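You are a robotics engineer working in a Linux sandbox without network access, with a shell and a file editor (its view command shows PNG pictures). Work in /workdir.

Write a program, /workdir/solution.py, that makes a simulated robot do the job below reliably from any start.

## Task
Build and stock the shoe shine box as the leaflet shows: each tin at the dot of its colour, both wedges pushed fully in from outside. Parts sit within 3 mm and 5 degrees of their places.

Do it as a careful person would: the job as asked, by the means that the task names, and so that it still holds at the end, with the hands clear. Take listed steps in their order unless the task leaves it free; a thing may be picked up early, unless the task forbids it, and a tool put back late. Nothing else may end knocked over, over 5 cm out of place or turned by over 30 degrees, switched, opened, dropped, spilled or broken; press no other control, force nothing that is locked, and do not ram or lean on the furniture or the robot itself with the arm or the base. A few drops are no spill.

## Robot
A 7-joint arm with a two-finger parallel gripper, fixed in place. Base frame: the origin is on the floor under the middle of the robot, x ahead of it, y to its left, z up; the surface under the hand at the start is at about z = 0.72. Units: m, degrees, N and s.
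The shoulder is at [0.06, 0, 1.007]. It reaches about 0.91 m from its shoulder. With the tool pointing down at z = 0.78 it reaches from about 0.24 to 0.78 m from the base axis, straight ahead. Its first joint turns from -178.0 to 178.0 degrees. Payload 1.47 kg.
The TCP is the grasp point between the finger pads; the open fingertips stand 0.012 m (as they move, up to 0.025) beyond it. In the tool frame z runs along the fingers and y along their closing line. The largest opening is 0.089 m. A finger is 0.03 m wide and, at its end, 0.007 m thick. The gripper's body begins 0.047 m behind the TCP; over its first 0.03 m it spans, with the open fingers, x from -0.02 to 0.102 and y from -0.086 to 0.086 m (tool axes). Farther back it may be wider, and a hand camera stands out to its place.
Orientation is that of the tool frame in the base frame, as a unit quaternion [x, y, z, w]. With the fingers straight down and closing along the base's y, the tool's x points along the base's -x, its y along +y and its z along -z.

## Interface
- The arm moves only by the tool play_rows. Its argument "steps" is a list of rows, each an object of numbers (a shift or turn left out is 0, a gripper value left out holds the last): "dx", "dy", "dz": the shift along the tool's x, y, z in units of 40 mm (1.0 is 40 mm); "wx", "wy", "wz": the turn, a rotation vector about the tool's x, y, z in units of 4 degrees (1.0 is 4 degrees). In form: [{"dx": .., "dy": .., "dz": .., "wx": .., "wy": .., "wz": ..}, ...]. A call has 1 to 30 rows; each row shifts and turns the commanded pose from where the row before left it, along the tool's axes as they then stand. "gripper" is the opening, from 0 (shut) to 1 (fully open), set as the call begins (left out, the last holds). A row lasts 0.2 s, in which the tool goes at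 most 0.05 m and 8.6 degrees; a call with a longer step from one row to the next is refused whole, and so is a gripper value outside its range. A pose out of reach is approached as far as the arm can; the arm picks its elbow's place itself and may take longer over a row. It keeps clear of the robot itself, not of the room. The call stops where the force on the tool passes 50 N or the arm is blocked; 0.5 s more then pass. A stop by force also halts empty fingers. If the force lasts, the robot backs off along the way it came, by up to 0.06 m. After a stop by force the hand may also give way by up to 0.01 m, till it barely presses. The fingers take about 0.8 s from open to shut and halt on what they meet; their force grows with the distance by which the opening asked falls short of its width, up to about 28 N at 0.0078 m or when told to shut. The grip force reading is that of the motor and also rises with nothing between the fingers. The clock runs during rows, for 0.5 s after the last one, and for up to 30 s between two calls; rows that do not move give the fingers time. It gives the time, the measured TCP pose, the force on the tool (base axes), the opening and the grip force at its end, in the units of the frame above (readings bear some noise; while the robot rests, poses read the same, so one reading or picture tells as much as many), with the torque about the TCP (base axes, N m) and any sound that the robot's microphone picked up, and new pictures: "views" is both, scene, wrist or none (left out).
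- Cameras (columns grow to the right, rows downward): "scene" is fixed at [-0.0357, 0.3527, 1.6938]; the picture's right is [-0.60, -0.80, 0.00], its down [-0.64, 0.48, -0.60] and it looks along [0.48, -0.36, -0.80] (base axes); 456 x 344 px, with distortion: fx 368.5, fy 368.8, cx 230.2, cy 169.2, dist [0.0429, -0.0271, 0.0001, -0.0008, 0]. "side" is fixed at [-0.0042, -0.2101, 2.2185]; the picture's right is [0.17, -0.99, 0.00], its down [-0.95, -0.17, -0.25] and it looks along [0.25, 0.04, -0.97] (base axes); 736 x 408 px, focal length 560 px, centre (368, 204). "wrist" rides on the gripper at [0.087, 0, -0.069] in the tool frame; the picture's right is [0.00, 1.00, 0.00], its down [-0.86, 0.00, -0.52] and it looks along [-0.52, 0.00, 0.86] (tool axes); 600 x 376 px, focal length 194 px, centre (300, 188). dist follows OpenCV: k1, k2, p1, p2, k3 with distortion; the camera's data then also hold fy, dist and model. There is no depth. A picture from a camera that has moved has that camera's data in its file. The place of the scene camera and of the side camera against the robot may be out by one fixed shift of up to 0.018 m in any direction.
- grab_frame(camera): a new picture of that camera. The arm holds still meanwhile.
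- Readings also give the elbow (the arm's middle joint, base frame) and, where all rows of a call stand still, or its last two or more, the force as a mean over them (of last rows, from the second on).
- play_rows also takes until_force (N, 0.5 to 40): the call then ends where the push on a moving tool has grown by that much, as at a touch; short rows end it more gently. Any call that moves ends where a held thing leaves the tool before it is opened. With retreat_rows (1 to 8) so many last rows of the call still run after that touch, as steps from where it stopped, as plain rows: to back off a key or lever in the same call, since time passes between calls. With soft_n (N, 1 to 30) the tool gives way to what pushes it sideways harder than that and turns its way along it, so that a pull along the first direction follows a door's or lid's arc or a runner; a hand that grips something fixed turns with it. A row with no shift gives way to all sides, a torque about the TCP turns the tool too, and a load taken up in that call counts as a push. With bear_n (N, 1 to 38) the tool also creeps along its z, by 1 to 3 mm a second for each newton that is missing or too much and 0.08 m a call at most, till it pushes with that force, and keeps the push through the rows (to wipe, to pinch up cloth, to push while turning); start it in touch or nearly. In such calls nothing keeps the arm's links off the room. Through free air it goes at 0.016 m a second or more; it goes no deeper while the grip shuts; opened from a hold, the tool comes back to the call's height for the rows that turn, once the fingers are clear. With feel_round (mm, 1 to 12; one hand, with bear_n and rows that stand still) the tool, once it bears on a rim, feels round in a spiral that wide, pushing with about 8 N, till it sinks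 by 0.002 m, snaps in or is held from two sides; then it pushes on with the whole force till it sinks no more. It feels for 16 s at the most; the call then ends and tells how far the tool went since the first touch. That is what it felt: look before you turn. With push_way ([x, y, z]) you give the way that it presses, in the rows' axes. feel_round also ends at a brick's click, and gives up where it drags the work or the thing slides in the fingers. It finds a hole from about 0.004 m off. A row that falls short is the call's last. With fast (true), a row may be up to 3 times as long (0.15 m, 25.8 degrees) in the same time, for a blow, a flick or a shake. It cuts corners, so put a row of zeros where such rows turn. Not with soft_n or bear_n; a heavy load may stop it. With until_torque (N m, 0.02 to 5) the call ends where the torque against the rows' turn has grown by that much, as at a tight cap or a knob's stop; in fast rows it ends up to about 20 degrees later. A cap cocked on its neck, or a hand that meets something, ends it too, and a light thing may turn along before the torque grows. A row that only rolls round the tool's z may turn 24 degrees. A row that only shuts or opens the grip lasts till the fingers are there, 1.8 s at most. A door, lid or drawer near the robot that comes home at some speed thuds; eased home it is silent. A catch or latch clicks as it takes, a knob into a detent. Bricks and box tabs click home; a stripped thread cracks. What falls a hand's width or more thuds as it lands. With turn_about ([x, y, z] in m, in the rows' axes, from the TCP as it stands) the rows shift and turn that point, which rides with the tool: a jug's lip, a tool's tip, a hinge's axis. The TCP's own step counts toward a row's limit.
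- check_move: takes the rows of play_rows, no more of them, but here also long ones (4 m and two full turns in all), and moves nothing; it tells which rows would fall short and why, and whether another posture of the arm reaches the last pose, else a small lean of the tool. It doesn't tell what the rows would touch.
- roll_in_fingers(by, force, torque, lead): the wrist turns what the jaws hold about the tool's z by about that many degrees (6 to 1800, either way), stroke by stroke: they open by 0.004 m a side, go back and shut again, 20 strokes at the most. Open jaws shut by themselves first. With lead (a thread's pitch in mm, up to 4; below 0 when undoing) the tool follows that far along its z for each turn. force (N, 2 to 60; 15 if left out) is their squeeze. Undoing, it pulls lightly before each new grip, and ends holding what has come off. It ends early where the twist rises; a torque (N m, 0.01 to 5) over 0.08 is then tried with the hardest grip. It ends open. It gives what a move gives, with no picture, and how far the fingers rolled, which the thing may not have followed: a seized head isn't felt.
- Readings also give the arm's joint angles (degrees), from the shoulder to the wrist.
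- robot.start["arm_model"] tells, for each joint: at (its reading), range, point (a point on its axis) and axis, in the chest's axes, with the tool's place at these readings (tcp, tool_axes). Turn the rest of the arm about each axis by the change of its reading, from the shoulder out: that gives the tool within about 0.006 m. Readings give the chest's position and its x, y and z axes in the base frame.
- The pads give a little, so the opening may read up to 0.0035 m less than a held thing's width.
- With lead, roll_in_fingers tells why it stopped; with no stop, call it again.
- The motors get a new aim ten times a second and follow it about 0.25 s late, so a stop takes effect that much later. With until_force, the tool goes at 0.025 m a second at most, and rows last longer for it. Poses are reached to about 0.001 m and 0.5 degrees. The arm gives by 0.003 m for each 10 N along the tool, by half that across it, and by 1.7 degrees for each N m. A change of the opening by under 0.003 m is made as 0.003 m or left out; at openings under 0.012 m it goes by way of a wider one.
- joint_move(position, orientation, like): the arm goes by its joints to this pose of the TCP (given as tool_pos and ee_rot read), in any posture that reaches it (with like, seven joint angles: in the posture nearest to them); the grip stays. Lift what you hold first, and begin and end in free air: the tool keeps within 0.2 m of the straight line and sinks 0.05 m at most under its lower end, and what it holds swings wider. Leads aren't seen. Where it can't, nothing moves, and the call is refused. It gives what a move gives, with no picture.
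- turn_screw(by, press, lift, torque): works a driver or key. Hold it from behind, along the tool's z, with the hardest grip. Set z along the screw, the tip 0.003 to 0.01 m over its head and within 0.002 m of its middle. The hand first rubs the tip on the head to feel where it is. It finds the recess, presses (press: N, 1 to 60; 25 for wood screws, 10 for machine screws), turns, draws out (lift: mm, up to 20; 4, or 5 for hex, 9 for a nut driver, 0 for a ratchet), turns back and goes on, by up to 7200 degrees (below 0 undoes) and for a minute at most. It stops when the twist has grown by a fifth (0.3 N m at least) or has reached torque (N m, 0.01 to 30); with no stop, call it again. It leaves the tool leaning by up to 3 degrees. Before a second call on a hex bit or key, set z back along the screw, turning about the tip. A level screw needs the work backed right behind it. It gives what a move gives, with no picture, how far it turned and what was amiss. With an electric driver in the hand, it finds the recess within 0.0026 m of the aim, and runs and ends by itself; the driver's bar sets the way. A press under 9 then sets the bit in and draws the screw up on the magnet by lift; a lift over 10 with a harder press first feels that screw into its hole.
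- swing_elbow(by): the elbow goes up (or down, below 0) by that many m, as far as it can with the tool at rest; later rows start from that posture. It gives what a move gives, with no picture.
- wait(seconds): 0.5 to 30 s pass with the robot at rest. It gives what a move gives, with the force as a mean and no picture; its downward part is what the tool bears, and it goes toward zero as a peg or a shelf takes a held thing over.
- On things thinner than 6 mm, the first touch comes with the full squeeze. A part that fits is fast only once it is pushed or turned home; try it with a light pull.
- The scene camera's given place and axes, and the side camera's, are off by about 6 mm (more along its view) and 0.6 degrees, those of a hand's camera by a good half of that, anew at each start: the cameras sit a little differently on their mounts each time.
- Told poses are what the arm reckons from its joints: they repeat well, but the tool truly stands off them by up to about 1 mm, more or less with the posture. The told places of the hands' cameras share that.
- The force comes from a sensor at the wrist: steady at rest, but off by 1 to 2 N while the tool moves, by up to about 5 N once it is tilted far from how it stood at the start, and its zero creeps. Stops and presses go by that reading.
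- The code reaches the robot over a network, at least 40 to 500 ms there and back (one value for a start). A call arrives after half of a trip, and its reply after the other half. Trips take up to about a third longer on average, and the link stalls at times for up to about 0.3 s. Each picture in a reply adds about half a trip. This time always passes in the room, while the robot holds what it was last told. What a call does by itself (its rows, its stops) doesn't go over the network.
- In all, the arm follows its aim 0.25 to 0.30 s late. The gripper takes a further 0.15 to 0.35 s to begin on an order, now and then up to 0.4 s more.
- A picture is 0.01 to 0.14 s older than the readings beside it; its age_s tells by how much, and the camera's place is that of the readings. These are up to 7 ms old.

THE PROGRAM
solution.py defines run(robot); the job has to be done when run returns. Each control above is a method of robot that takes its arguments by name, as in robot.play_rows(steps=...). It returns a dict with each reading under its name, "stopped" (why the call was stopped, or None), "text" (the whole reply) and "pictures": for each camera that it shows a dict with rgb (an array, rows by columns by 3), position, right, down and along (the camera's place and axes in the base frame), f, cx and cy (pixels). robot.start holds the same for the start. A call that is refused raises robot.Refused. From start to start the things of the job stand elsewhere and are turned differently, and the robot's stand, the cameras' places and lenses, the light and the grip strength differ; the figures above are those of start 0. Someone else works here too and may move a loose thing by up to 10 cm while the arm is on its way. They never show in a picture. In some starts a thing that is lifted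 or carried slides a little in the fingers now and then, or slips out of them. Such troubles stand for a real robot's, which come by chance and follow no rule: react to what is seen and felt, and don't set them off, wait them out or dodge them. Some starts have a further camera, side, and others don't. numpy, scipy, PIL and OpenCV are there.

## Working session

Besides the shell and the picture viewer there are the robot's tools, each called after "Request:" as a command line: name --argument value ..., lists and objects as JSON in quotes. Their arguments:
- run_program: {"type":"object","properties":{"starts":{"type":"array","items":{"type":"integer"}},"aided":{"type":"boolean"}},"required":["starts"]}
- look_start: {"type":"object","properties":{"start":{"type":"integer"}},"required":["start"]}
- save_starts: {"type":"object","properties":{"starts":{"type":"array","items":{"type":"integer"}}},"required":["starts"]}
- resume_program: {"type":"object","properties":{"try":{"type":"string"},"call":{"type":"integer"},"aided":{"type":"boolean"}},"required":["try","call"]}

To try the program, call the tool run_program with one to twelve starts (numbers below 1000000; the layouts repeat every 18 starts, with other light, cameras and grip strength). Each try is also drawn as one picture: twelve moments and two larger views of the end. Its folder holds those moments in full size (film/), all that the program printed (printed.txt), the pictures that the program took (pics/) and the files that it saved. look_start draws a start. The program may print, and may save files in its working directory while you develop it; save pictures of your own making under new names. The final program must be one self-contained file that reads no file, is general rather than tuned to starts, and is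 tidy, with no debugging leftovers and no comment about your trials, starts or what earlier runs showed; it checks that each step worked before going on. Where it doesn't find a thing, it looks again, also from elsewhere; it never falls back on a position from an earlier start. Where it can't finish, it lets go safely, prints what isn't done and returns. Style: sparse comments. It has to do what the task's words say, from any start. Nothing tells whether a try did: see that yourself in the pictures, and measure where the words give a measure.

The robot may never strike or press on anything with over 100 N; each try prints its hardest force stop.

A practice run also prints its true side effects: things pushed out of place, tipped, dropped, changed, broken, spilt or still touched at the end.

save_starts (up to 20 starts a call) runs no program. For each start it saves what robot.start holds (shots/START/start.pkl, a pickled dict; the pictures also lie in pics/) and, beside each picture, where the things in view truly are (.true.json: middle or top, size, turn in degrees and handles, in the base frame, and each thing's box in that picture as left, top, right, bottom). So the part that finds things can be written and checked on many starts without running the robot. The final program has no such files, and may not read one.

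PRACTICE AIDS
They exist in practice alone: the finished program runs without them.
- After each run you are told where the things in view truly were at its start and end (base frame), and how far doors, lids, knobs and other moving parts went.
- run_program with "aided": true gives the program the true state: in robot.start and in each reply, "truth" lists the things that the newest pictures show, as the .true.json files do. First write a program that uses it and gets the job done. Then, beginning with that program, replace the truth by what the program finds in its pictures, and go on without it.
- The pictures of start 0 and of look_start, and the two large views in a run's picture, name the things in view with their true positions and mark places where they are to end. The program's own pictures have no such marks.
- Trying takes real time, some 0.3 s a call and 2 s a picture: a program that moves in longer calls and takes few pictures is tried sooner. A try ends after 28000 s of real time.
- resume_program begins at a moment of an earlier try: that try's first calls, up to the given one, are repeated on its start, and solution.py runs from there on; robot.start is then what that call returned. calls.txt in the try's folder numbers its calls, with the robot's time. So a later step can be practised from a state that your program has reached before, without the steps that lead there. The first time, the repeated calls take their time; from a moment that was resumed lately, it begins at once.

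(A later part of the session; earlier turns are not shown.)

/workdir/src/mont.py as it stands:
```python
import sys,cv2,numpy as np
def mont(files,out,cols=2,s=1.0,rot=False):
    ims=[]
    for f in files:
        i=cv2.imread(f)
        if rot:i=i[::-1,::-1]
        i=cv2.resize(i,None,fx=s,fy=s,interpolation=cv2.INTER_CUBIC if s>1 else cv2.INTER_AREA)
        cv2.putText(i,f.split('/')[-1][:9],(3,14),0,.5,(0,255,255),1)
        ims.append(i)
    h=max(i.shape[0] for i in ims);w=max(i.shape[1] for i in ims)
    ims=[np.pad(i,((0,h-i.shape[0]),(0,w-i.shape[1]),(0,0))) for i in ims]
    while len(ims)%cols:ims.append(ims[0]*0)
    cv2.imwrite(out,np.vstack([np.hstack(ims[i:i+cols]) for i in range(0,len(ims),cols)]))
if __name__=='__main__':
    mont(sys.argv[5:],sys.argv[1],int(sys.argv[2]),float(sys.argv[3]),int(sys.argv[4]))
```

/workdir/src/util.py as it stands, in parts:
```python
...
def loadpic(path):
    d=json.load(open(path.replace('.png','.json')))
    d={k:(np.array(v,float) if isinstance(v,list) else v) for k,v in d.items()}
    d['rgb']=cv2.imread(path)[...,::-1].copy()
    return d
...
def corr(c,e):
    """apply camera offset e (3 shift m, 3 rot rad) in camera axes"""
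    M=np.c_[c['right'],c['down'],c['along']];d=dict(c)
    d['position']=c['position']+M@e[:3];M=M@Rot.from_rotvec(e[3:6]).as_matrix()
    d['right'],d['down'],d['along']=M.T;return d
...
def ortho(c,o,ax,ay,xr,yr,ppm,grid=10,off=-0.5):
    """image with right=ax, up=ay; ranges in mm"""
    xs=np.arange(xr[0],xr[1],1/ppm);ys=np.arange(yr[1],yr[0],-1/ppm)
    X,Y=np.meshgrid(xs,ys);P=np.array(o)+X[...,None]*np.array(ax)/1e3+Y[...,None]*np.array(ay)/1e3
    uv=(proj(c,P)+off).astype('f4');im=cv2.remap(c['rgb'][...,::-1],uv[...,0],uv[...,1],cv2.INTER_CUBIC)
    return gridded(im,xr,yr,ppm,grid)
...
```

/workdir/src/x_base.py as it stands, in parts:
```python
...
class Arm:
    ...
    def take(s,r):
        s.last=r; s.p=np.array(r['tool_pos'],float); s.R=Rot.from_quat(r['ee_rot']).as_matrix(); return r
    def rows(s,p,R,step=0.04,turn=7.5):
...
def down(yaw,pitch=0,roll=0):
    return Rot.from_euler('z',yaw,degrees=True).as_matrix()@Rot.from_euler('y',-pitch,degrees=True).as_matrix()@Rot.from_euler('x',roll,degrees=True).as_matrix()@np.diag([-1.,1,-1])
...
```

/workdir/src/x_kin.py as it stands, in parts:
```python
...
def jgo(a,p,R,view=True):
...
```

View /workdir/v/m.png

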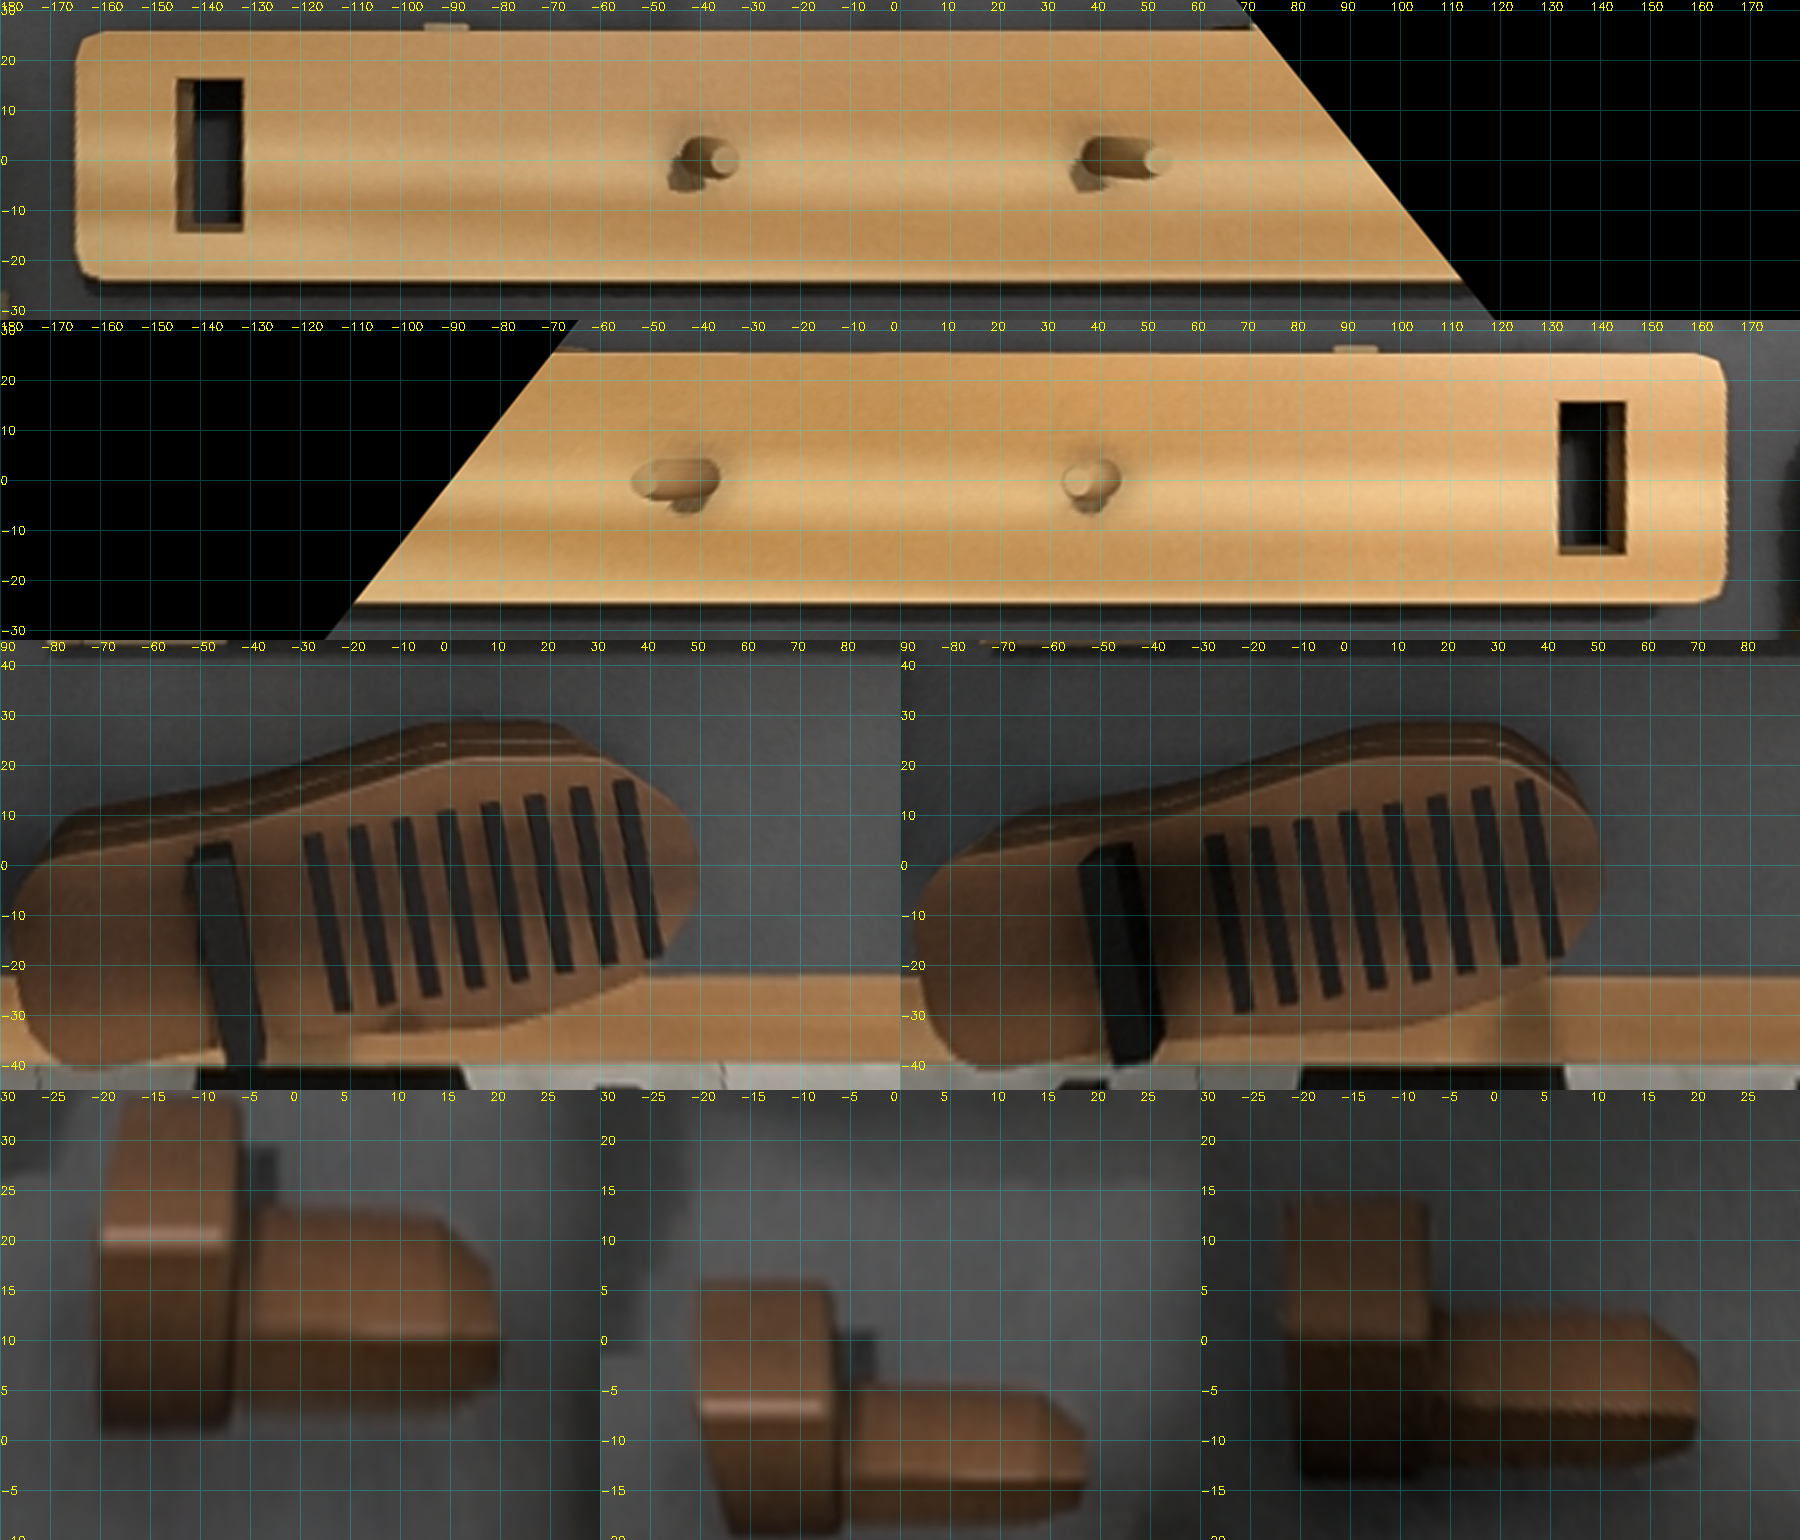

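```bash
cd /workdir
cat > src/o1.py <<'E'
import sys;sys.path.insert(0,'src')
from util import *
e=np.load('v/e1.npy');O=np.array([.44,-.07,0])
L=lambda i,r='005':corr(loadpic(f'runs/{r}_start0/pics/{i}_wrist.png'),e)
def tool(i,r):
    c=loadpic(f'runs/{r}_start0/pics/{i}_wrist.png')
    y=c['right'];s,k=.5187,.855
    x=-k*c['down']-s*c['along'];z=-s*c['down']+k*c['along']
    return c['position']-x*.0867+z*.0700,x,y,z
ims=[]
for i,r in (('012','004'),('036','005')):
    p,x,y,z=tool(i,r)
    c=L(i,r);c['rgb']=(255*(c['rgb']/255)**.6).astype('u1')
    ims.append(ortho(c,p+x*.015,y,z,(-95,95) if r=='005' else (-85,85),(-75,32),5,5))
def crop(i,x0,y0,x1,y1,s):
    im=cv2.imread(f'runs/005_start0/pics/{i}_wrist.png')[::-1,::-1][y0:y1,x0:x1];im=(255*(im/255)**.7).astype('u1');return cv2.resize(im,None,fx=s,fy=s,interpolation=cv2.INTER_CUBIC)
a=ortho(L('058'),O+[.125,-.36,.7298],[1,0,0],[0,0,1],(-25,25),(-10,110),5,5)
b=ortho(L('058'),O+[.068,-.354,.7298],[1,0,0],[0,0,1],(-25,25),(-10,110),5,5)
c=ortho(L('055'),O+[.039,-.447,.7298],[1,0,0],[0,0,1],(-25,25),(-10,110),5,5)
d=crop('052',160,140,370,340,3)[:600]
f=crop('066',180,140,320,340,3)[:600]
row=np.hstack([a[:600],b[:600],c[:600],d,f])
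cv2.imwrite('v/m.png',np.vstack([np.hstack(ims),row]))
import pickle
d=pickle.load(open('shots/1/start.pkl','rb'))
o=[]
for s in range(18):
    d=pickle.load(open(f'shots/{s}/start.pkl','rb'));c=d['pictures']['wrist'];T=np.array(d['arm_model']['tool_axes'])
    o.append(np.r_[T@(c['position']-d['tool_pos']),T@c['along'],T@c['right']])
np.set_printoptions(precision=4,suppress=True);print(np.mean(o,0),np.std(o,0))
E
python3 src/o1.py
```

```text
[ 0.0865 -0.     -0.0701 -0.5173  0.      0.8558  0.0002  1.      0.0001] [0.0006 0.0003 0.0005 0.0007 0.0008 0.0004 0.001  0.     0.0007]
```

View /workdir/v/m.png

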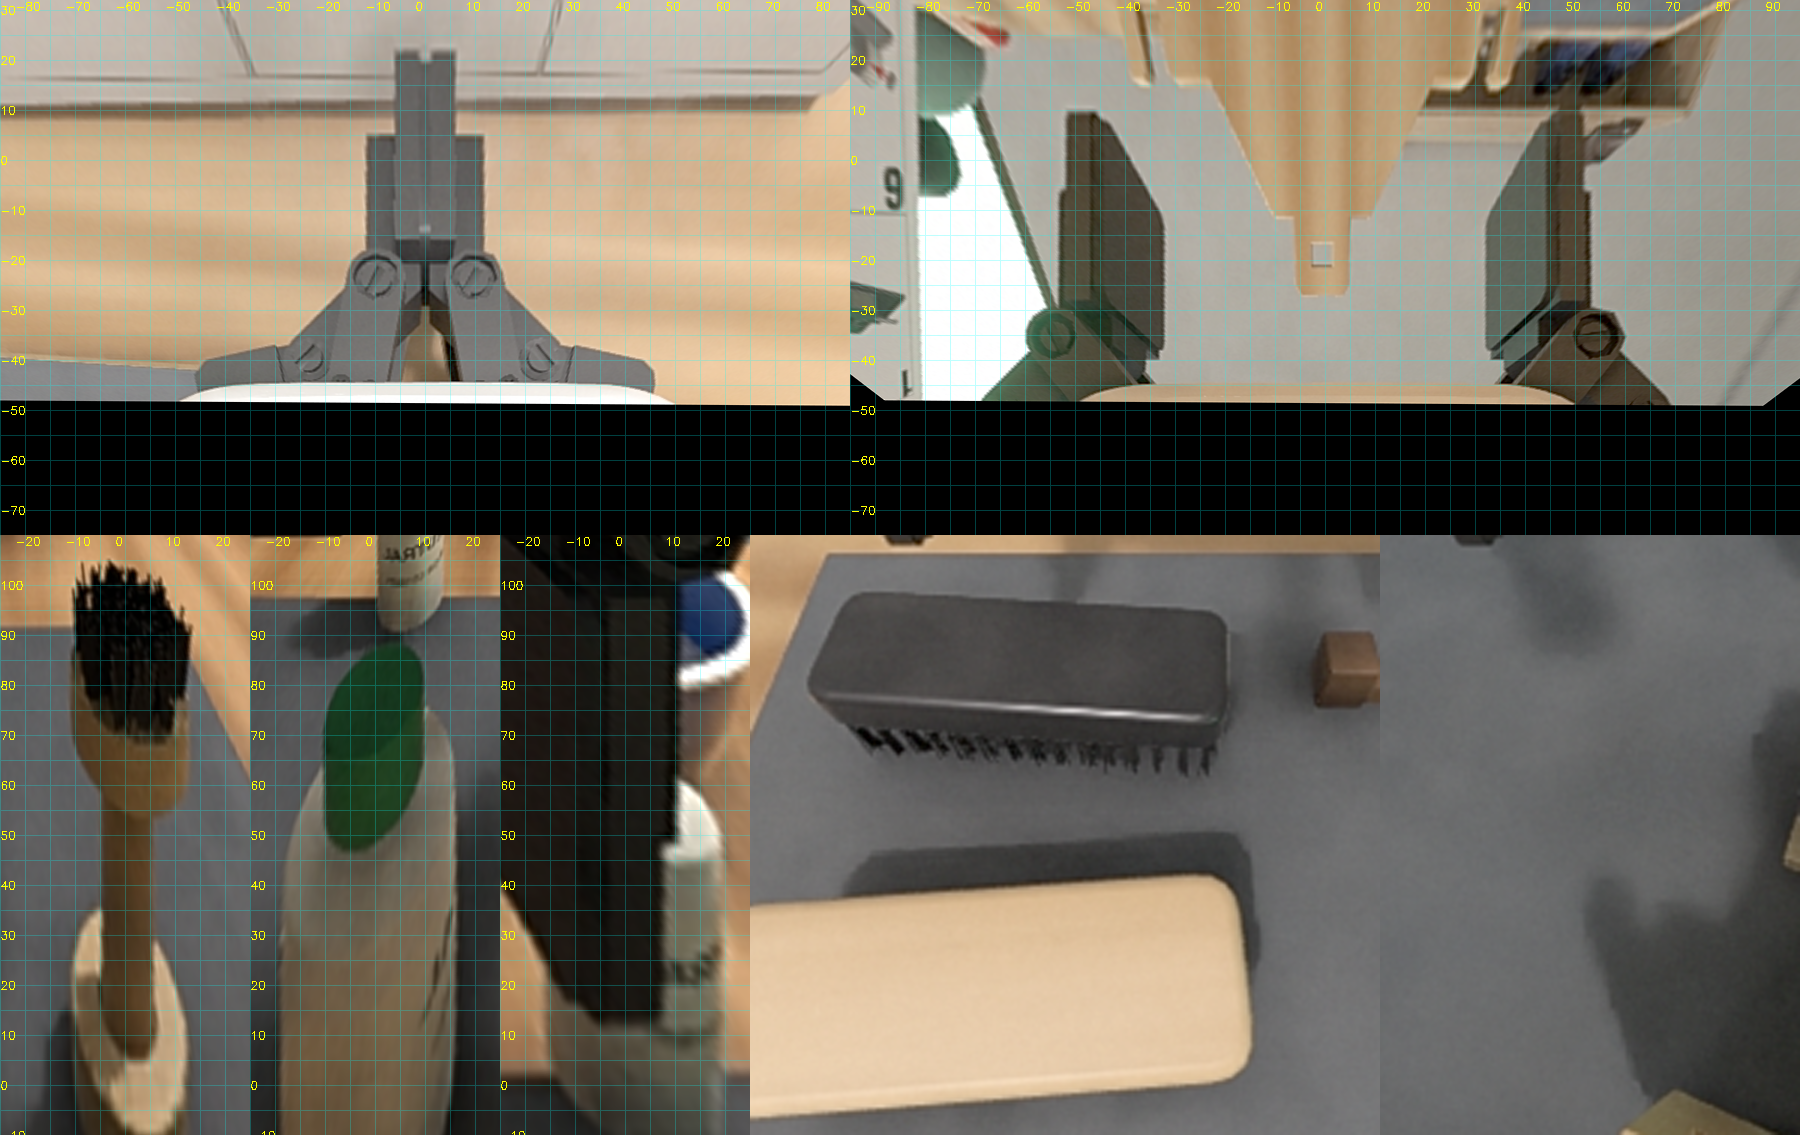

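```bash
cd /workdir
cat src/x_base.py src/x_kin.py > solution.py; cat >> solution.py <<'E'
def run(robot):
    np.set_printoptions(precision=2,suppress=True)
    a=Arm(robot)
    B=np.array([.44-.0043,-.07,0]);O=np.array([.44,-.07,0])
    def mv(p,R,step=.04,still=0,tag='',**k):
        p=np.array(p,float);rows=a.rows(p,R,step)+[{}]*still
        t0=a.last['time_s']
        r=a.take(robot.play_rows(steps=rows[:30],**k))
        print(tag,len(rows),'err',(a.p-p)*1e3,np.degrees(Rot.from_matrix(a.R@R.T).as_rotvec()),'F',r.get('mean force',r['force']),r['ft_torque'],r['stopped'],'dt %.1f'%(r['time_s']-t0))
        return r
    def grip(w):
        r=a.take(robot.play_rows(steps=[{}],gripper=w/.089));print('grip',w,r['opening'],r['grip_force'],r['force'],r['ft_torque'],a.p*1e3,r['time_s'])
    R=down(180)
    jgo(a,B+[-.07,0,.85],R,0);grip(0)
    p=B+[-.07,0,.79]
    for i in range(4):r=mv(p,R,tag='rep')
    print(r.keys())
    for d in (.0003,.0006,.0003,0,-.0005):mv(p+[d,d,0],R,tag='small %g'%d)
    mv(p,R,still=2);mv(p,R,still=2)
    for st in (.004,.001,.0005):
        mv(B+[-.07,0,.782],R)
        r=mv(B+[-.07,0,.768],R,st,until_force=3,tag='touch %g'%st);print(a.p)
        print(robot.wait(seconds=.5)['text'] if st==.004 else '')
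    for z in (.778,.776,.775,.774,.773,.772):
        mv(B+[-.07,0,z],R,still=2,tag='press %g'%z)
    mv(B+[-.07,0,.86],R);grip(.034)
    jgo(a,O+[.035,.335,.93],R,0)
    mv(O+[.035,.335,.82],R,views='wrist');mv(O+[.035,.335,.781],R,.02);mv(O+[.035,.335,.781],R);grip(0)
    mv(O+[.035,.335,.93],R,.02,views='wrist')
    jgo(a,B+[.033,.104,.93],R,0)
    for off in (0.002,.0012,.0007,0):
        mv(B+[.033,.104+off,.808],R,.02,views='wrist' if off==0 else 'none');mv(B+[.033,.104+off,.808],R)
        mv(B+[.033,.104+off,.785],R,.001,until_force=4,tag='tin %g'%off);print(a.p)
    grip(.028);mv(B+[.033,.104,.93],R,.02,views='wrist');grip(.04)
    jgo(a,O+[.085,.26,.96],R,0)
    mv(O+[.085,.26,.878],R,.02);mv(O+[.085,.26,.878],R,views='wrist');grip(0)
    mv(O+[.085,.26,.95],R,.01,views='wrist')
    jgo(a,B+[0,.138,.95],R,0)
    for off in ((0,.002),(0,.0012),(0.003,0),(.0015,0),(0,0)):
        mv(B+[off[0],.138+off[1],.904],R,.02,views='wrist' if off==(0,0) else 'none');mv(B+[off[0],.138+off[1],.904],R)
        mv(B+[off[0],.138+off[1],.876],R,.001,until_force=4,tag='panel %s'%(off,));print(a.p)
    grip(.03);mv(B+[0,.138,.97],R,.02,views='wrist')
    jgo(a,O+[.085,-.26,.96],R,0)
    mv(O+[.085,-.26,.878],R,.02);grip(0);mv(O+[.085,-.26,.97],R,.02)
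    jgo(a,O+[-.08,-.04,1.0],R,0)
    jgo(a,B+[.0,-.03,.93],R,0)
    jgo(a,B+[.0,.06,.88],down(180,0,-45),0)
    grip(.089)
    mv(B+[.0,.06,.98],down(180,0,-45));jgo(a,B+[0,-.03,.95],R);jgo(a,B+[-.06,-.03,.87],R);jgo(a,B+[0,-.06,.87],down(-90))
E
```

```text
(no output)
```

Request:
run_program --starts '[0]'

```text
start 0: the program ran to its end; ended at 142 s after 88 calls; force stops 0; side effects: none; picture: runs/006_start0/film.png
truly, at the start (base frame, m): pine end panel middle [0.525, 0.19, 0.807], turned -90.0 degrees; dark side slat middle [0.44, 0.13, 0.748], turned 0.0 degrees; dark wedge middle [0.274, 0.248, 0.739], turned -21.0 degrees; black buffing brush middle [0.325, -0.435, 0.746], turned -94.0 degrees; white cream bottle middle [0.508, -0.424, 0.768], turned 59.0 degrees; pine end panel middle [0.525, -0.33, 0.807], turned -90.0 degrees; dark side slat middle [0.44, -0.27, 0.748], turned 0.0 degrees; dark wedge middle [0.315, -0.338, 0.739], turned -90.0 degrees; beige buffing brush middle [0.395, -0.435, 0.746], turned -86.0 degrees; white cream bottle middle [0.479, -0.517, 0.768], turned 143.0 degrees; black polish tin middle [0.475, 0.265, 0.757], turned 179.0 degrees; brown polish tin middle [0.565, 0.265, 0.757], turned 179.0 degrees; red polish tin middle [0.475, 0.325, 0.757], turned 179.0 degrees; blue polish tin middle [0.565, 0.325, 0.757], turned 179.0 degrees; round polish dauber middle [0.565, -0.43, 0.777], turned -90.0 degrees; pine top bar middle [0.582, -0.07, 0.748], turned -90.0 degrees
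truly, at the end (base frame, m): pine end panel middle [0.435, 0.069, 0.815], turned -90.0 degrees; dark side slat middle [0.44, 0.13, 0.748], turned 0.0 degrees; dark wedge middle [0.274, 0.249, 0.739], turned -21.0 degrees; black buffing brush middle [0.325, -0.435, 0.746], turned -94.0 degrees; white cream bottle middle [0.508, -0.424, 0.768], turned 59.0 degrees; pine end panel middle [0.431, -0.071, 0.757], turned 149.0 degrees; dark side slat middle [0.44, -0.27, 0.748], turned 0.0 degrees; dark wedge middle [0.315, -0.338, 0.739], turned -90.0 degrees; beige buffing brush middle [0.395, -0.435, 0.746], turned -86.0 degrees; white cream bottle middle [0.479, -0.517, 0.768], turned 143.0 degrees; black polish tin middle [0.468, 0.035, 0.765], turned -107.0 degrees; brown polish tin middle [0.565, 0.265, 0.757], turned -174.0 degrees; red polish tin middle [0.475, 0.325, 0.757], turned -174.0 degrees; blue polish tin middle [0.565, 0.325, 0.757], turned -174.0 degrees; round polish dauber middle [0.565, -0.43, 0.777], turned -90.0 degrees; pine top bar middle [0.582, -0.07, 0.748], turned -90.0 degrees
 in row 8: the force on the tool changed by as much as was asked; the commanded pose now lies on the row's line, as far along as the tool got dt 2.4
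[0.44 0.07 0.9 ]
 1 err [-0.1  0.  -0.4] [0.46 0.23 0.  ] F [0.5, 0.0, -1.0] [0.0, 0.09, 0.0] None dt 0.8
 1 err [-0.1  0.1  0.2] [ 0.11 -0.23  0.11] F [0.3, 0.0, -1.0] [0.01, 0.05, 0.0] None dt 0.8
panel (0.0015, 0) 29 err [-0.3 -0.2 10.3] [-0.11 -0.34  0.  ] F [-0.4, 0.1, -0.1] [0.0, 0.06, 0.0] stopped in row 21: the force on the tool changed by as much as was asked; the commanded pose now lies on the row's line, as far along as the tool got dt 4.8
[0.44 0.07 0.89]
 1 err [0.4 0.  0.2] [-0.23  0.46  0.  ] F [0.4, 0.4, -1.2] [-0.05, 0.06, 0.0] None dt 0.9
 1 err [-0.1  0.4  0.1] [0.23 0.23 0.  ] F [0.1, 0.2, -1.2] [-0.03, 0.02, 0.0] None dt 0.9
panel (0, 0) 29 err [ 0.6  0.4 10.4] [-0.11 -0.46  0.  ] F [0.2, 0.0, 0.1] [0.01, -0.04, 0.0] stopped in row 21: the force on the tool changed by as much as was asked; the commanded pose now lies on the row's line, as far along as the tool got dt 4.9
[0.44 0.07 0.89]
grip 0.03 0.0296 0.0 [0.3, -0.1, -0.2] [0.02, 0.04, 0.01] [436.4  68.4 886.4] 120.0
 5 err [-0.7 -0.1  0.3] [ 0.23 -0.11  0.  ] F [0.4, 0.1, -0.5] [-0.02, 0.07, -0.01] None dt 1.7
jgo [-35.  20.   0.  93.  -0.  68. -35.] [-34.7, 19.8, -0.9, 92.6, 0.5, 67.8, -35.7] [-0.8 -0.6 -0.4] 123.6 None
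 5 err [1.1 0.1 1.2] [-0.46  0.11  0.  ] F [0.5, 0.1, -0.1] [-0.02, 0.08, 0.0] None dt 1.7
grip 0 0.0122 27.9 [0.4, 0.2, 0.0] [0.0, 0.08, 0.01] [ 526.  -329.8  879. ] 126.5
 5 err [-0.7 -0.1 -0.5] [0.23 0.11 0.  ] F [0.6, 0.0, -1.8] [-0.01, 0.09, 0.01] None dt 1.7
jgo [-20. -31.  -0. 140.  -0.  71. -20.] [-19.5, -30.9, -0.5, 140.0, -0.1, 71.0, -20.0] [ 0.   0.6 -0.3] 130.0 None
jgo [-15. -13.   0. 137.   0.  56. -15.] [-17.5, -12.8, 2.4, 136.9, 0.9, 56.0, -15.6] [ 0.   0.3 -0.4] 131.2 None
jgo [-24.   3.   0. 135.  43.  71. -49.] [-15.8, 1.3, -8.7, 133.8, 41.5, 70.5, -47.1] [  3.3 -12.8  11.8] 132.9 None
grip 0.089 0.0889 0.0 [1.5, -0.2, 0.7] [-0.1, 0.17, 0.14] [435.8  -9.7 880.5] 134.5
 3 err [-0.1 -0.6 -0.1] [-0.08  0.03 -0.36] F [1.6, 0.1, 0.8] [-0.1, 0.17, 0.13] None dt 1.3
jgo [-15. -14.   0. 135.   0.  59. -15.] [-16.3, -14.2, 1.4, 134.6, 0.3, 59.7, -15.2] [0.2 0.1 0.6] 137.4 None
jgo [-18. -19.   0. 153.   0.  46. -18.] [-17.1, -18.6, -0.4, 152.9, -0.3, 45.7, -17.3] [0.3 0.1 0.9] 138.8 None
jgo [ -19.   -5.    0.  140.    0.   45. -109.] [-16.9, -5.4, -2.1, 140.2, -0.3, 45.4, -109.0] [ 0.3  0.3 -0.1] 141.7 None
```

```bash
cd /workdir; head -62 runs/006_start0/printed.txt | cut -c1-190;  ls runs/006_start0/pics/*wrist.png | cut -c22-24 | tr '\n' ' '
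```

```text
jgo [-13. -19.  -0. 158.  -0.  42. -13.] [-12.6, -19.4, -0.1, 157.7, -0.4, 41.7, -12.3] [-0.2  0.3 -0.5] 3.3 None
grip 0 0.0 22.7 [0.0, 0.1, 0.1] [0.0, 0.0, 0.0] [365.7 -69.6 849.7] 5.1
rep 2 err [-0.1 -0.6  0.4] [0.23 0.23 0.  ] F [0.1, -0.1, -0.1] [0.02, 0.02, -0.01] None dt 1.1
rep 1 err [-0.6 -0.3  0.2] [-0.57  0.    0.  ] F [0.0, 0.0, 0.2] [0.0, 0.0, 0.0] None dt 0.8
rep 1 err [0.1 0.6 0.2] [0.11 0.11 0.  ] F [0.1, 0.0, -0.1] [0.01, 0.01, 0.01] None dt 0.9
rep 1 err [ 0.6 -0.5 -0.4] [0.11 0.11 0.  ] F [-0.1, 0.5, 0.1] [-0.06, -0.01, 0.0] None dt 0.9
dict_keys(['stopped', 'text', 'time_s', 'tool_pos', 'ee_rot', 'force', 'ft_torque', 'opening', 'grip_force', 'joint angles', 'elbow', "joints allow a turn about the tool's z of", 'chest posi
small 0.0003 1 err [-0.6  0.8 -0.4] [-0.23 -0.34  0.  ] F [-0.2, 0.3, 0.0] [-0.04, -0.02, 0.0] None dt 0.9
small 0.0006 1 err [ 0.4 -0.4  0. ] [0.11 0.11 0.  ] F [0.2, 0.2, 0.0] [-0.03, 0.03, 0.0] None dt 0.8
small 0.0003 1 err [ 0.6  0.  -0.1] [0.11 0.11 0.  ] F [0.3, 0.1, 0.1] [-0.01, 0.05, 0.0] None dt 0.9
small 0 1 err [-0.7 -0.2  0.9] [0.11 0.11 0.  ] F [0.3, 0.0, -0.1] [0.0, 0.04, -0.01] None dt 0.8
small -0.0005 1 err [ 0.1  0.4 -0.4] [-0.23 -0.34  0.  ] F [-0.2, 0.1, 0.1] [-0.01, -0.02, 0.0] None dt 0.9
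 3 err [ 0.1 -0.4 -0.2] [0.11 0.11 0.  ] F [0.08, 0.07, -0.04] [0.0, 0.01, 0.0] None dt 1.2
 3 err [ 0.  -0.3 -0.2] [0.11 0.11 0.  ] F [0.08, 0.08, -0.05] [0.0, 0.03, 0.01] None dt 1.3
 1 err [0.1 0.5 0.5] [-0.11 -0.11 -0.11] F [0.5, 0.2, 0.2] [-0.02, 0.06, 0.01] None dt 0.8
touch 0.004 4 err [-0.3  0.5  7.4] [-0.11 -0.11  0.  ] F [-0.1, 0.1, 0.8] [-0.02, 0.01, 0.01] stopped in row 4: the force on the tool changed by as much as was asked; the commanded pose now 
[ 0.37 -0.07  0.78]
time_s: 19.0
tool_pos: [0.3655, -0.0695, 0.7754]
ee_rot: [1.0, 0.0, 0.001, 0.001]
force: [-0.1, 0.1, 0.5]
mean force: [-0.15, 0.16, 0.56]
ft_torque: [-0.01, 0.0, 0.0]
opening: 0.0
grip_force: 22.3
joint angles: [-12.2, -5.0, -0.6, 161.0, -0.4, 23.8, -12.4]
elbow: [0.086, -0.0061, 1.3031]
chest position: [-0.0001, -0.0, 1.0071]
chest axes: [[1.0, 0.0, 0.0], [0.0, 1.0, 0.0], [0.0, 0.0, 1.0]]
 1 err [ 0.2 -0.5  0.4] [0.11 0.23 0.11] F [-0.3, 0.0, -0.2] [-0.01, -0.03, 0.0] None dt 2.0
touch 0.001 15 err [ 0.5 -0.1  7.8] [0.11 0.23 0.  ] F [0.0, 0.0, 0.4] [0.0, 0.02, 0.0] stopped in row 9: the force on the tool changed by as much as was asked; the commanded pose now lies o
[ 0.37 -0.07  0.78]

 1 err [-1.3 -0.3 -0.1] [-0.23 -0.23  0.  ] F [-0.1, 0.2, -0.1] [-0.03, 0.0, 0.0] None dt 0.9
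touch 0.0005 28 err [-0.1 -0.5  7.5] [-0.23 -0.23  0.  ] F [0.0, 0.2, 0.3] [-0.04, 0.0, 0.01] stopped in row 15: the force on the tool changed by as much as was asked; the commanded pose now
[ 0.37 -0.07  0.78]

press 0.778 3 err [-0.2  0.6  0.1] [0.11 0.23 0.  ] F [0.16, 0.1, 0.07] [-0.02, 0.03, -0.01] None dt 1.3
press 0.776 3 err [ 0.8 -0.2  0.2] [0.11 0.23 0.  ] F [0.02, 0.21, -0.02] [-0.03, 0.0, 0.0] None dt 1.2
press 0.775 3 err [-1.  -0.2  0.5] [ 0.23 -0.46  0.  ] F [0.12, 0.33, 1.66] [-0.03, 0.02, -0.01] None dt 1.3
press 0.774 3 err [-0.5 -0.3  1.4] [-0.23  0.   -0.11] F [-4.21, -0.36, 7.1] [-0.01, -0.02, 0.01] None dt 1.2
press 0.773 3 err [-0.5 -0.2  2.3] [-0.23  0.   -0.11] F [-6.26, -1.37, 13.88] [-0.02, 0.06, 0.01] None dt 1.2
press 0.772 3 err [-0.3 -0.5  3.3] [0.46 0.11 0.11] F [-12.27, -0.9, 23.82] [-0.02, 0.09, -0.03] None dt 1.3
 3 err [ 0.9  1.6 -8.3] [ 0.11 -0.11  0.34] F [0.1, 0.2, 0.0] [-0.03, 0.02, 0.0] None dt 1.2
grip 0.034 0.0338 0.0 [0.1, 0.0, -0.1] [0.0, 0.01, 0.0] [366.9 -68.5 851.8] 36.8
jgo [ 33.   6.  -0. 116.   0.  58.  33.] [25.2, 6.3, 7.5, 115.8, -0.9, 57.9, 33.1] [ 0.  -1.1  0.1] 39.3 None
 3 err [0.2 0.2 0.2] [-0.11  0.11  0.11] F [0.2, 0.2, 0.4] [-0.03, 0.02, 0.01] None dt 1.2
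 2 err [-0.6  0.7 -0.1] [-0.11  0.11  0.11] F [0.0, 0.0, 0.0] [0.0, 0.01, 0.0] None dt 1.9
 1 err [ 0.4 -0.2 -0.6] [ 0.34 -0.11 -0.34] F [-0.2, -0.1, -0.1] [-0.01, 0.0, 0.0] None dt 0.9
grip 0 0.0179 28.0 [0.0, 0.3, -0.1] [-0.02, 0.02, 0.0] [475.6 265.4 780.4] 44.7
 8 err [-0.6  0.4  0.8] [-0.11  0.11 -0.11] F [0.2, 0.1, -0.8] [-0.01, 0.02, 0.0] None dt 2.3
jgo [  5.  -9.  -0. 133.  -0.  56.   5.] [4.2, -8.6, 0.6, 132.7, 0.0, 56.0, 4.8] [0.6 0.6 0. ] 49.2 None
 7 err [-0.7 -0.3  0. ] [ 0.23 -0.11  0.  ] F [0.1, 0.1, -0.4] [-0.01, 0.02, 0.0] None dt 2.9
 1 err [ 0.4 -0.2  0.5] [-0.11  0.34  0.  ] F [0.7, 0.5, -0.3] [-0.07, 0.09, 0.01] None dt 0.8
tin 0.002 24 err [ 1.   0.  17.7] [-0.11  0.23  0.  ] F [0.0, -0.1, 0.1] [0.01, 0.01, 0.0] stopped in row 8: the force on the tool changed by as much as was asked; the commanded pose now lie
[0.47 0.04 0.8 ]
 1 err [-0.9 -0.1 -0.4] [-0.   -0.46  0.  ] F [0.2, 0.2, -0.7] [-0.03, 0.03, 0.0] None dt 0.9
 1 err [0.  0.6 0.5] [-0.11  0.23  0.  ] F [0.1, 0.3, -0.4] [-0.05, 0.02, 0.0] None dt 0.8
tin 0.0012 24 err [ 0.2 -0.8  3.7] [ 0.11 -0.   -0.11] F [0.6, -0.8, 0.4] [-0.03, 0.08, 0.0] stopped in row 22: the force on the tool changed by as much as was asked; the commanded pose now 
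[0.47 0.03 0.79]
 1 err [-0.3  1.  -0.4] [ 0.11 -0.    0.  ] F [0.3, -0.3, -0.7] [0.05, 0.05, 0.0] None dt 0.8
 1 err [ 0.7 -0.1  0. ] [ 0.11 -0.   -0.11] F [0.3, 0.0, -0.7] [0.0, 0.05, 0.0] None dt 0.8
000 036 041 056 061 066 068 086 092 105 107 110 
```

```bash
cd /workdir; sed -n '63,100p' runs/006_start0/printed.txt | grep -v '^\[' | sed 's/stopped in row/STOP/; s/: the force on.*got//' | cut -c1-150; python3 src/mont.py v/m.png 3 1.0 1 runs/006_start0/pics/{056,066,068,086,107,110}_wrist.png
```

```text
tin 0.0007 24 err [ 0.5 -0.2  3.8] [ 0.11 -0.   -0.11] F [0.2, -0.1, 0.2] [0.02, 0.08, 0.0] STOP 23 dt 5.2
 1 err [-0.1  0.   0.6] [-0.23 -0.34  0.23] F [0.2, 0.0, -0.1] [0.01, 0.03, 0.01] None dt 0.9
 1 err [ 0.1 -0.1 -0.9] [0.11 0.23 0.23] F [0.2, -0.1, -0.4] [0.01, 0.03, 0.0] None dt 0.9
tin 0 23 err [-0.2  0.2  3.8] [ 0.11  0.11 -0.34] F [0.3, -0.1, 0.4] [0.02, 0.03, 0.0] STOP 21 dt 4.9
grip 0.028 0.0281 0.1 [0.3, 0.0, 0.2] [0.0, 0.05, 0.01] [468.5  34.2 788.8] 76.7
 8 err [-0.6  0.2  0.3] [-0.34  0.11  0.23] F [0.2, 0.1, 0.0] [-0.02, 0.04, -0.01] None dt 2.3
grip 0.04 0.0399 0.0 [0.2, 0.1, -0.1] [-0.02, 0.03, 0.0] [468.2  34.2 930.2] 80.3
jgo [ 22.   7.  -0. 110.   0.  63.  22.] [22.9, 6.8, -0.6, 109.8, -0.1, 63.6, 22.3] [0.3 0.9 0.6] 81.8 None
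 5 err [-0.1 -0.3  0.1] [ 0.11 -0.    0.  ] F [0.4, 0.1, 0.0] [-0.01, 0.07, 0.01] None dt 1.7
 1 err [ 0.2  0.2 -0.4] [ 0.11 -0.    0.  ] F [0.4, -0.1, 0.0] [0.01, 0.07, 0.0] None dt 0.9
grip 0 0.0122 28.0 [0.3, 0.0, 0.0] [0.01, 0.05, 0.0] [525.3 190.3 877.6] 86.1
 8 err [-0.3 -0.4  0.6] [ 0.11 -0.    0.  ] F [0.3, 0.0, -1.1] [0.0, 0.04, 0.0] None dt 2.3
jgo [ 10. -16.  -0. 136.  -0.  60.  10.] [9.7, -15.7, 0.5, 136.1, 0.2, 59.6, 10.0] [ 0.1 -0.6 -0.1] 89.9 None
 3 err [-0.1  1.1  0. ] [ 0.11 -0.    0.11] F [0.4, 0.3, -0.8] [-0.05, 0.06, 0.0] None dt 1.3
 1 err [ 0.5 -1.1  0.1] [ 0.11 -0.    0.  ] F [0.4, -0.1, -0.9] [0.01, 0.06, 0.0] None dt 0.8
panel (0, 0.002) 29 err [-0.4 -1.2 19.6] [0. 0. 0.] F [0.1, -0.4, -1.0] [-0.01, 0.04, 0.01] STOP 11 dt 2.9
 1 err [0.6 0.8 0.8] [-0.11  0.    0.  ] F [0.1, -0.5, -1.6] [0.04, 0.06, -0.01] None dt 0.9
 1 err [ 0.6 -0.2 -0.3] [-0.34  0.11  0.  ] F [0.3, 0.0, -1.2] [0.0, 0.04, 0.0] None dt 0.8
panel (0, 0.0012) 28 err [-0.1 -0.4  9.7] [ 0.11 -0.11  0.  ] F [-0.2, 0.0, 0.8] [-0.06, 0.21, 0.01] STOP 22 dt 5.1
 1 err [-0.5 -0.4 -0.3] [ 0.11 -0.11  0.  ] F [0.6, 0.0, -1.1] [0.01, 0.08, 0.01] None dt 0.8
 1 err [0.8 0.4 0.4] [-0.34  0.23  0.  ] F [0.2, 0.0, -1.2] [0.01, 0.04, 0.0] None dt 0.8
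panel (0.003, 0) 29 err [ 0.6  0.7 23.4] [-0.34  0.11  0.  ] F [0.3, 0.0, 0.1] [0.0, 0.02, -0.01] STOP 8 dt 2.4
 1 err [-0.1  0.  -0.4] [0.46 0.23 0.  ] F [0.5, 0.0, -1.0] [0.0, 0.09, 0.0] None dt 0.8
 1 err [-0.1  0.1  0.2] [ 0.11 -0.23  0.11] F [0.3, 0.0, -1.0] [0.01, 0.05, 0.0] None dt 0.8
panel (0.0015, 0) 29 err [-0.3 -0.2 10.3] [-0.11 -0.34  0.  ] F [-0.4, 0.1, -0.1] [0.0, 0.06, 0.0] STOP 21 dt 4.8
 1 err [0.4 0.  0.2] [-0.23  0.46  0.  ] F [0.4, 0.4, -1.2] [-0.05, 0.06, 0.0] None dt 0.9
 1 err [-0.1  0.4  0.1] [0.23 0.23 0.  ] F [0.1, 0.2, -1.2] [-0.03, 0.02, 0.0] None dt 0.9
panel (0, 0) 29 err [ 0.6  0.4 10.4] [-0.11 -0.46  0.  ] F [0.2, 0.0, 0.1] [0.01, -0.04, 0.0] STOP 21 dt 4.9
grip 0.03 0.0296 0.0 [0.3, -0.1, -0.2] [0.02, 0.04, 0.01] [436.4  68.4 886.4] 120.0
 5 err [-0.7 -0.1  0.3] [ 0.23 -0.11  0.  ] F [0.4, 0.1, -0.5] [-0.02, 0.07, -0.01] None dt 1.7
jgo [-35.  20.   0.  93.  -0.  68. -35.] [-34.7, 19.8, -0.9, 92.6, 0.5, 67.8, -35.7] [-0.8 -0.6 -0.4] 123.6 None
```

View /workdir/v/m.png

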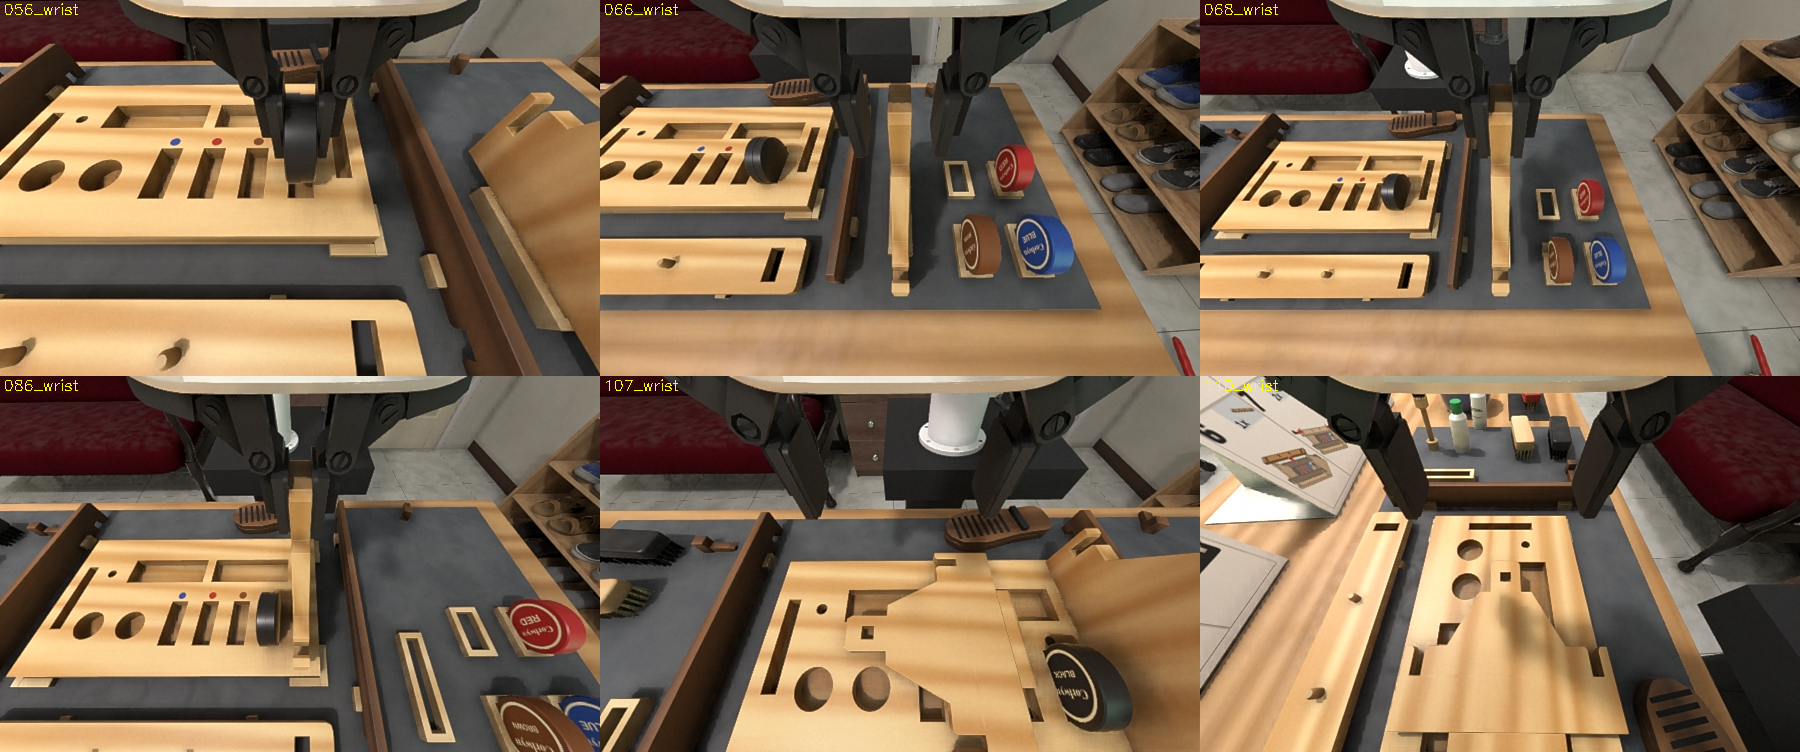

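```bash
cd /workdir
cat > src/o1.py <<'E'
import sys;sys.path.insert(0,'src')
from util import *
e=np.load('v/e1.npy');O=np.array([.44,-.07,0])
L=lambda i,r='005':corr(loadpic(f'runs/{r}_start0/pics/{i}_wrist.png'),e)
a=ortho(L('107','006'),[.431,-.071,.7638],[1,0,0],[0,-1,0],(-95,95),(-90,-20),8,5)
cv2.imwrite('v/m.png',a)
E
python3 src/o1.py
```

```text
(no output)
```

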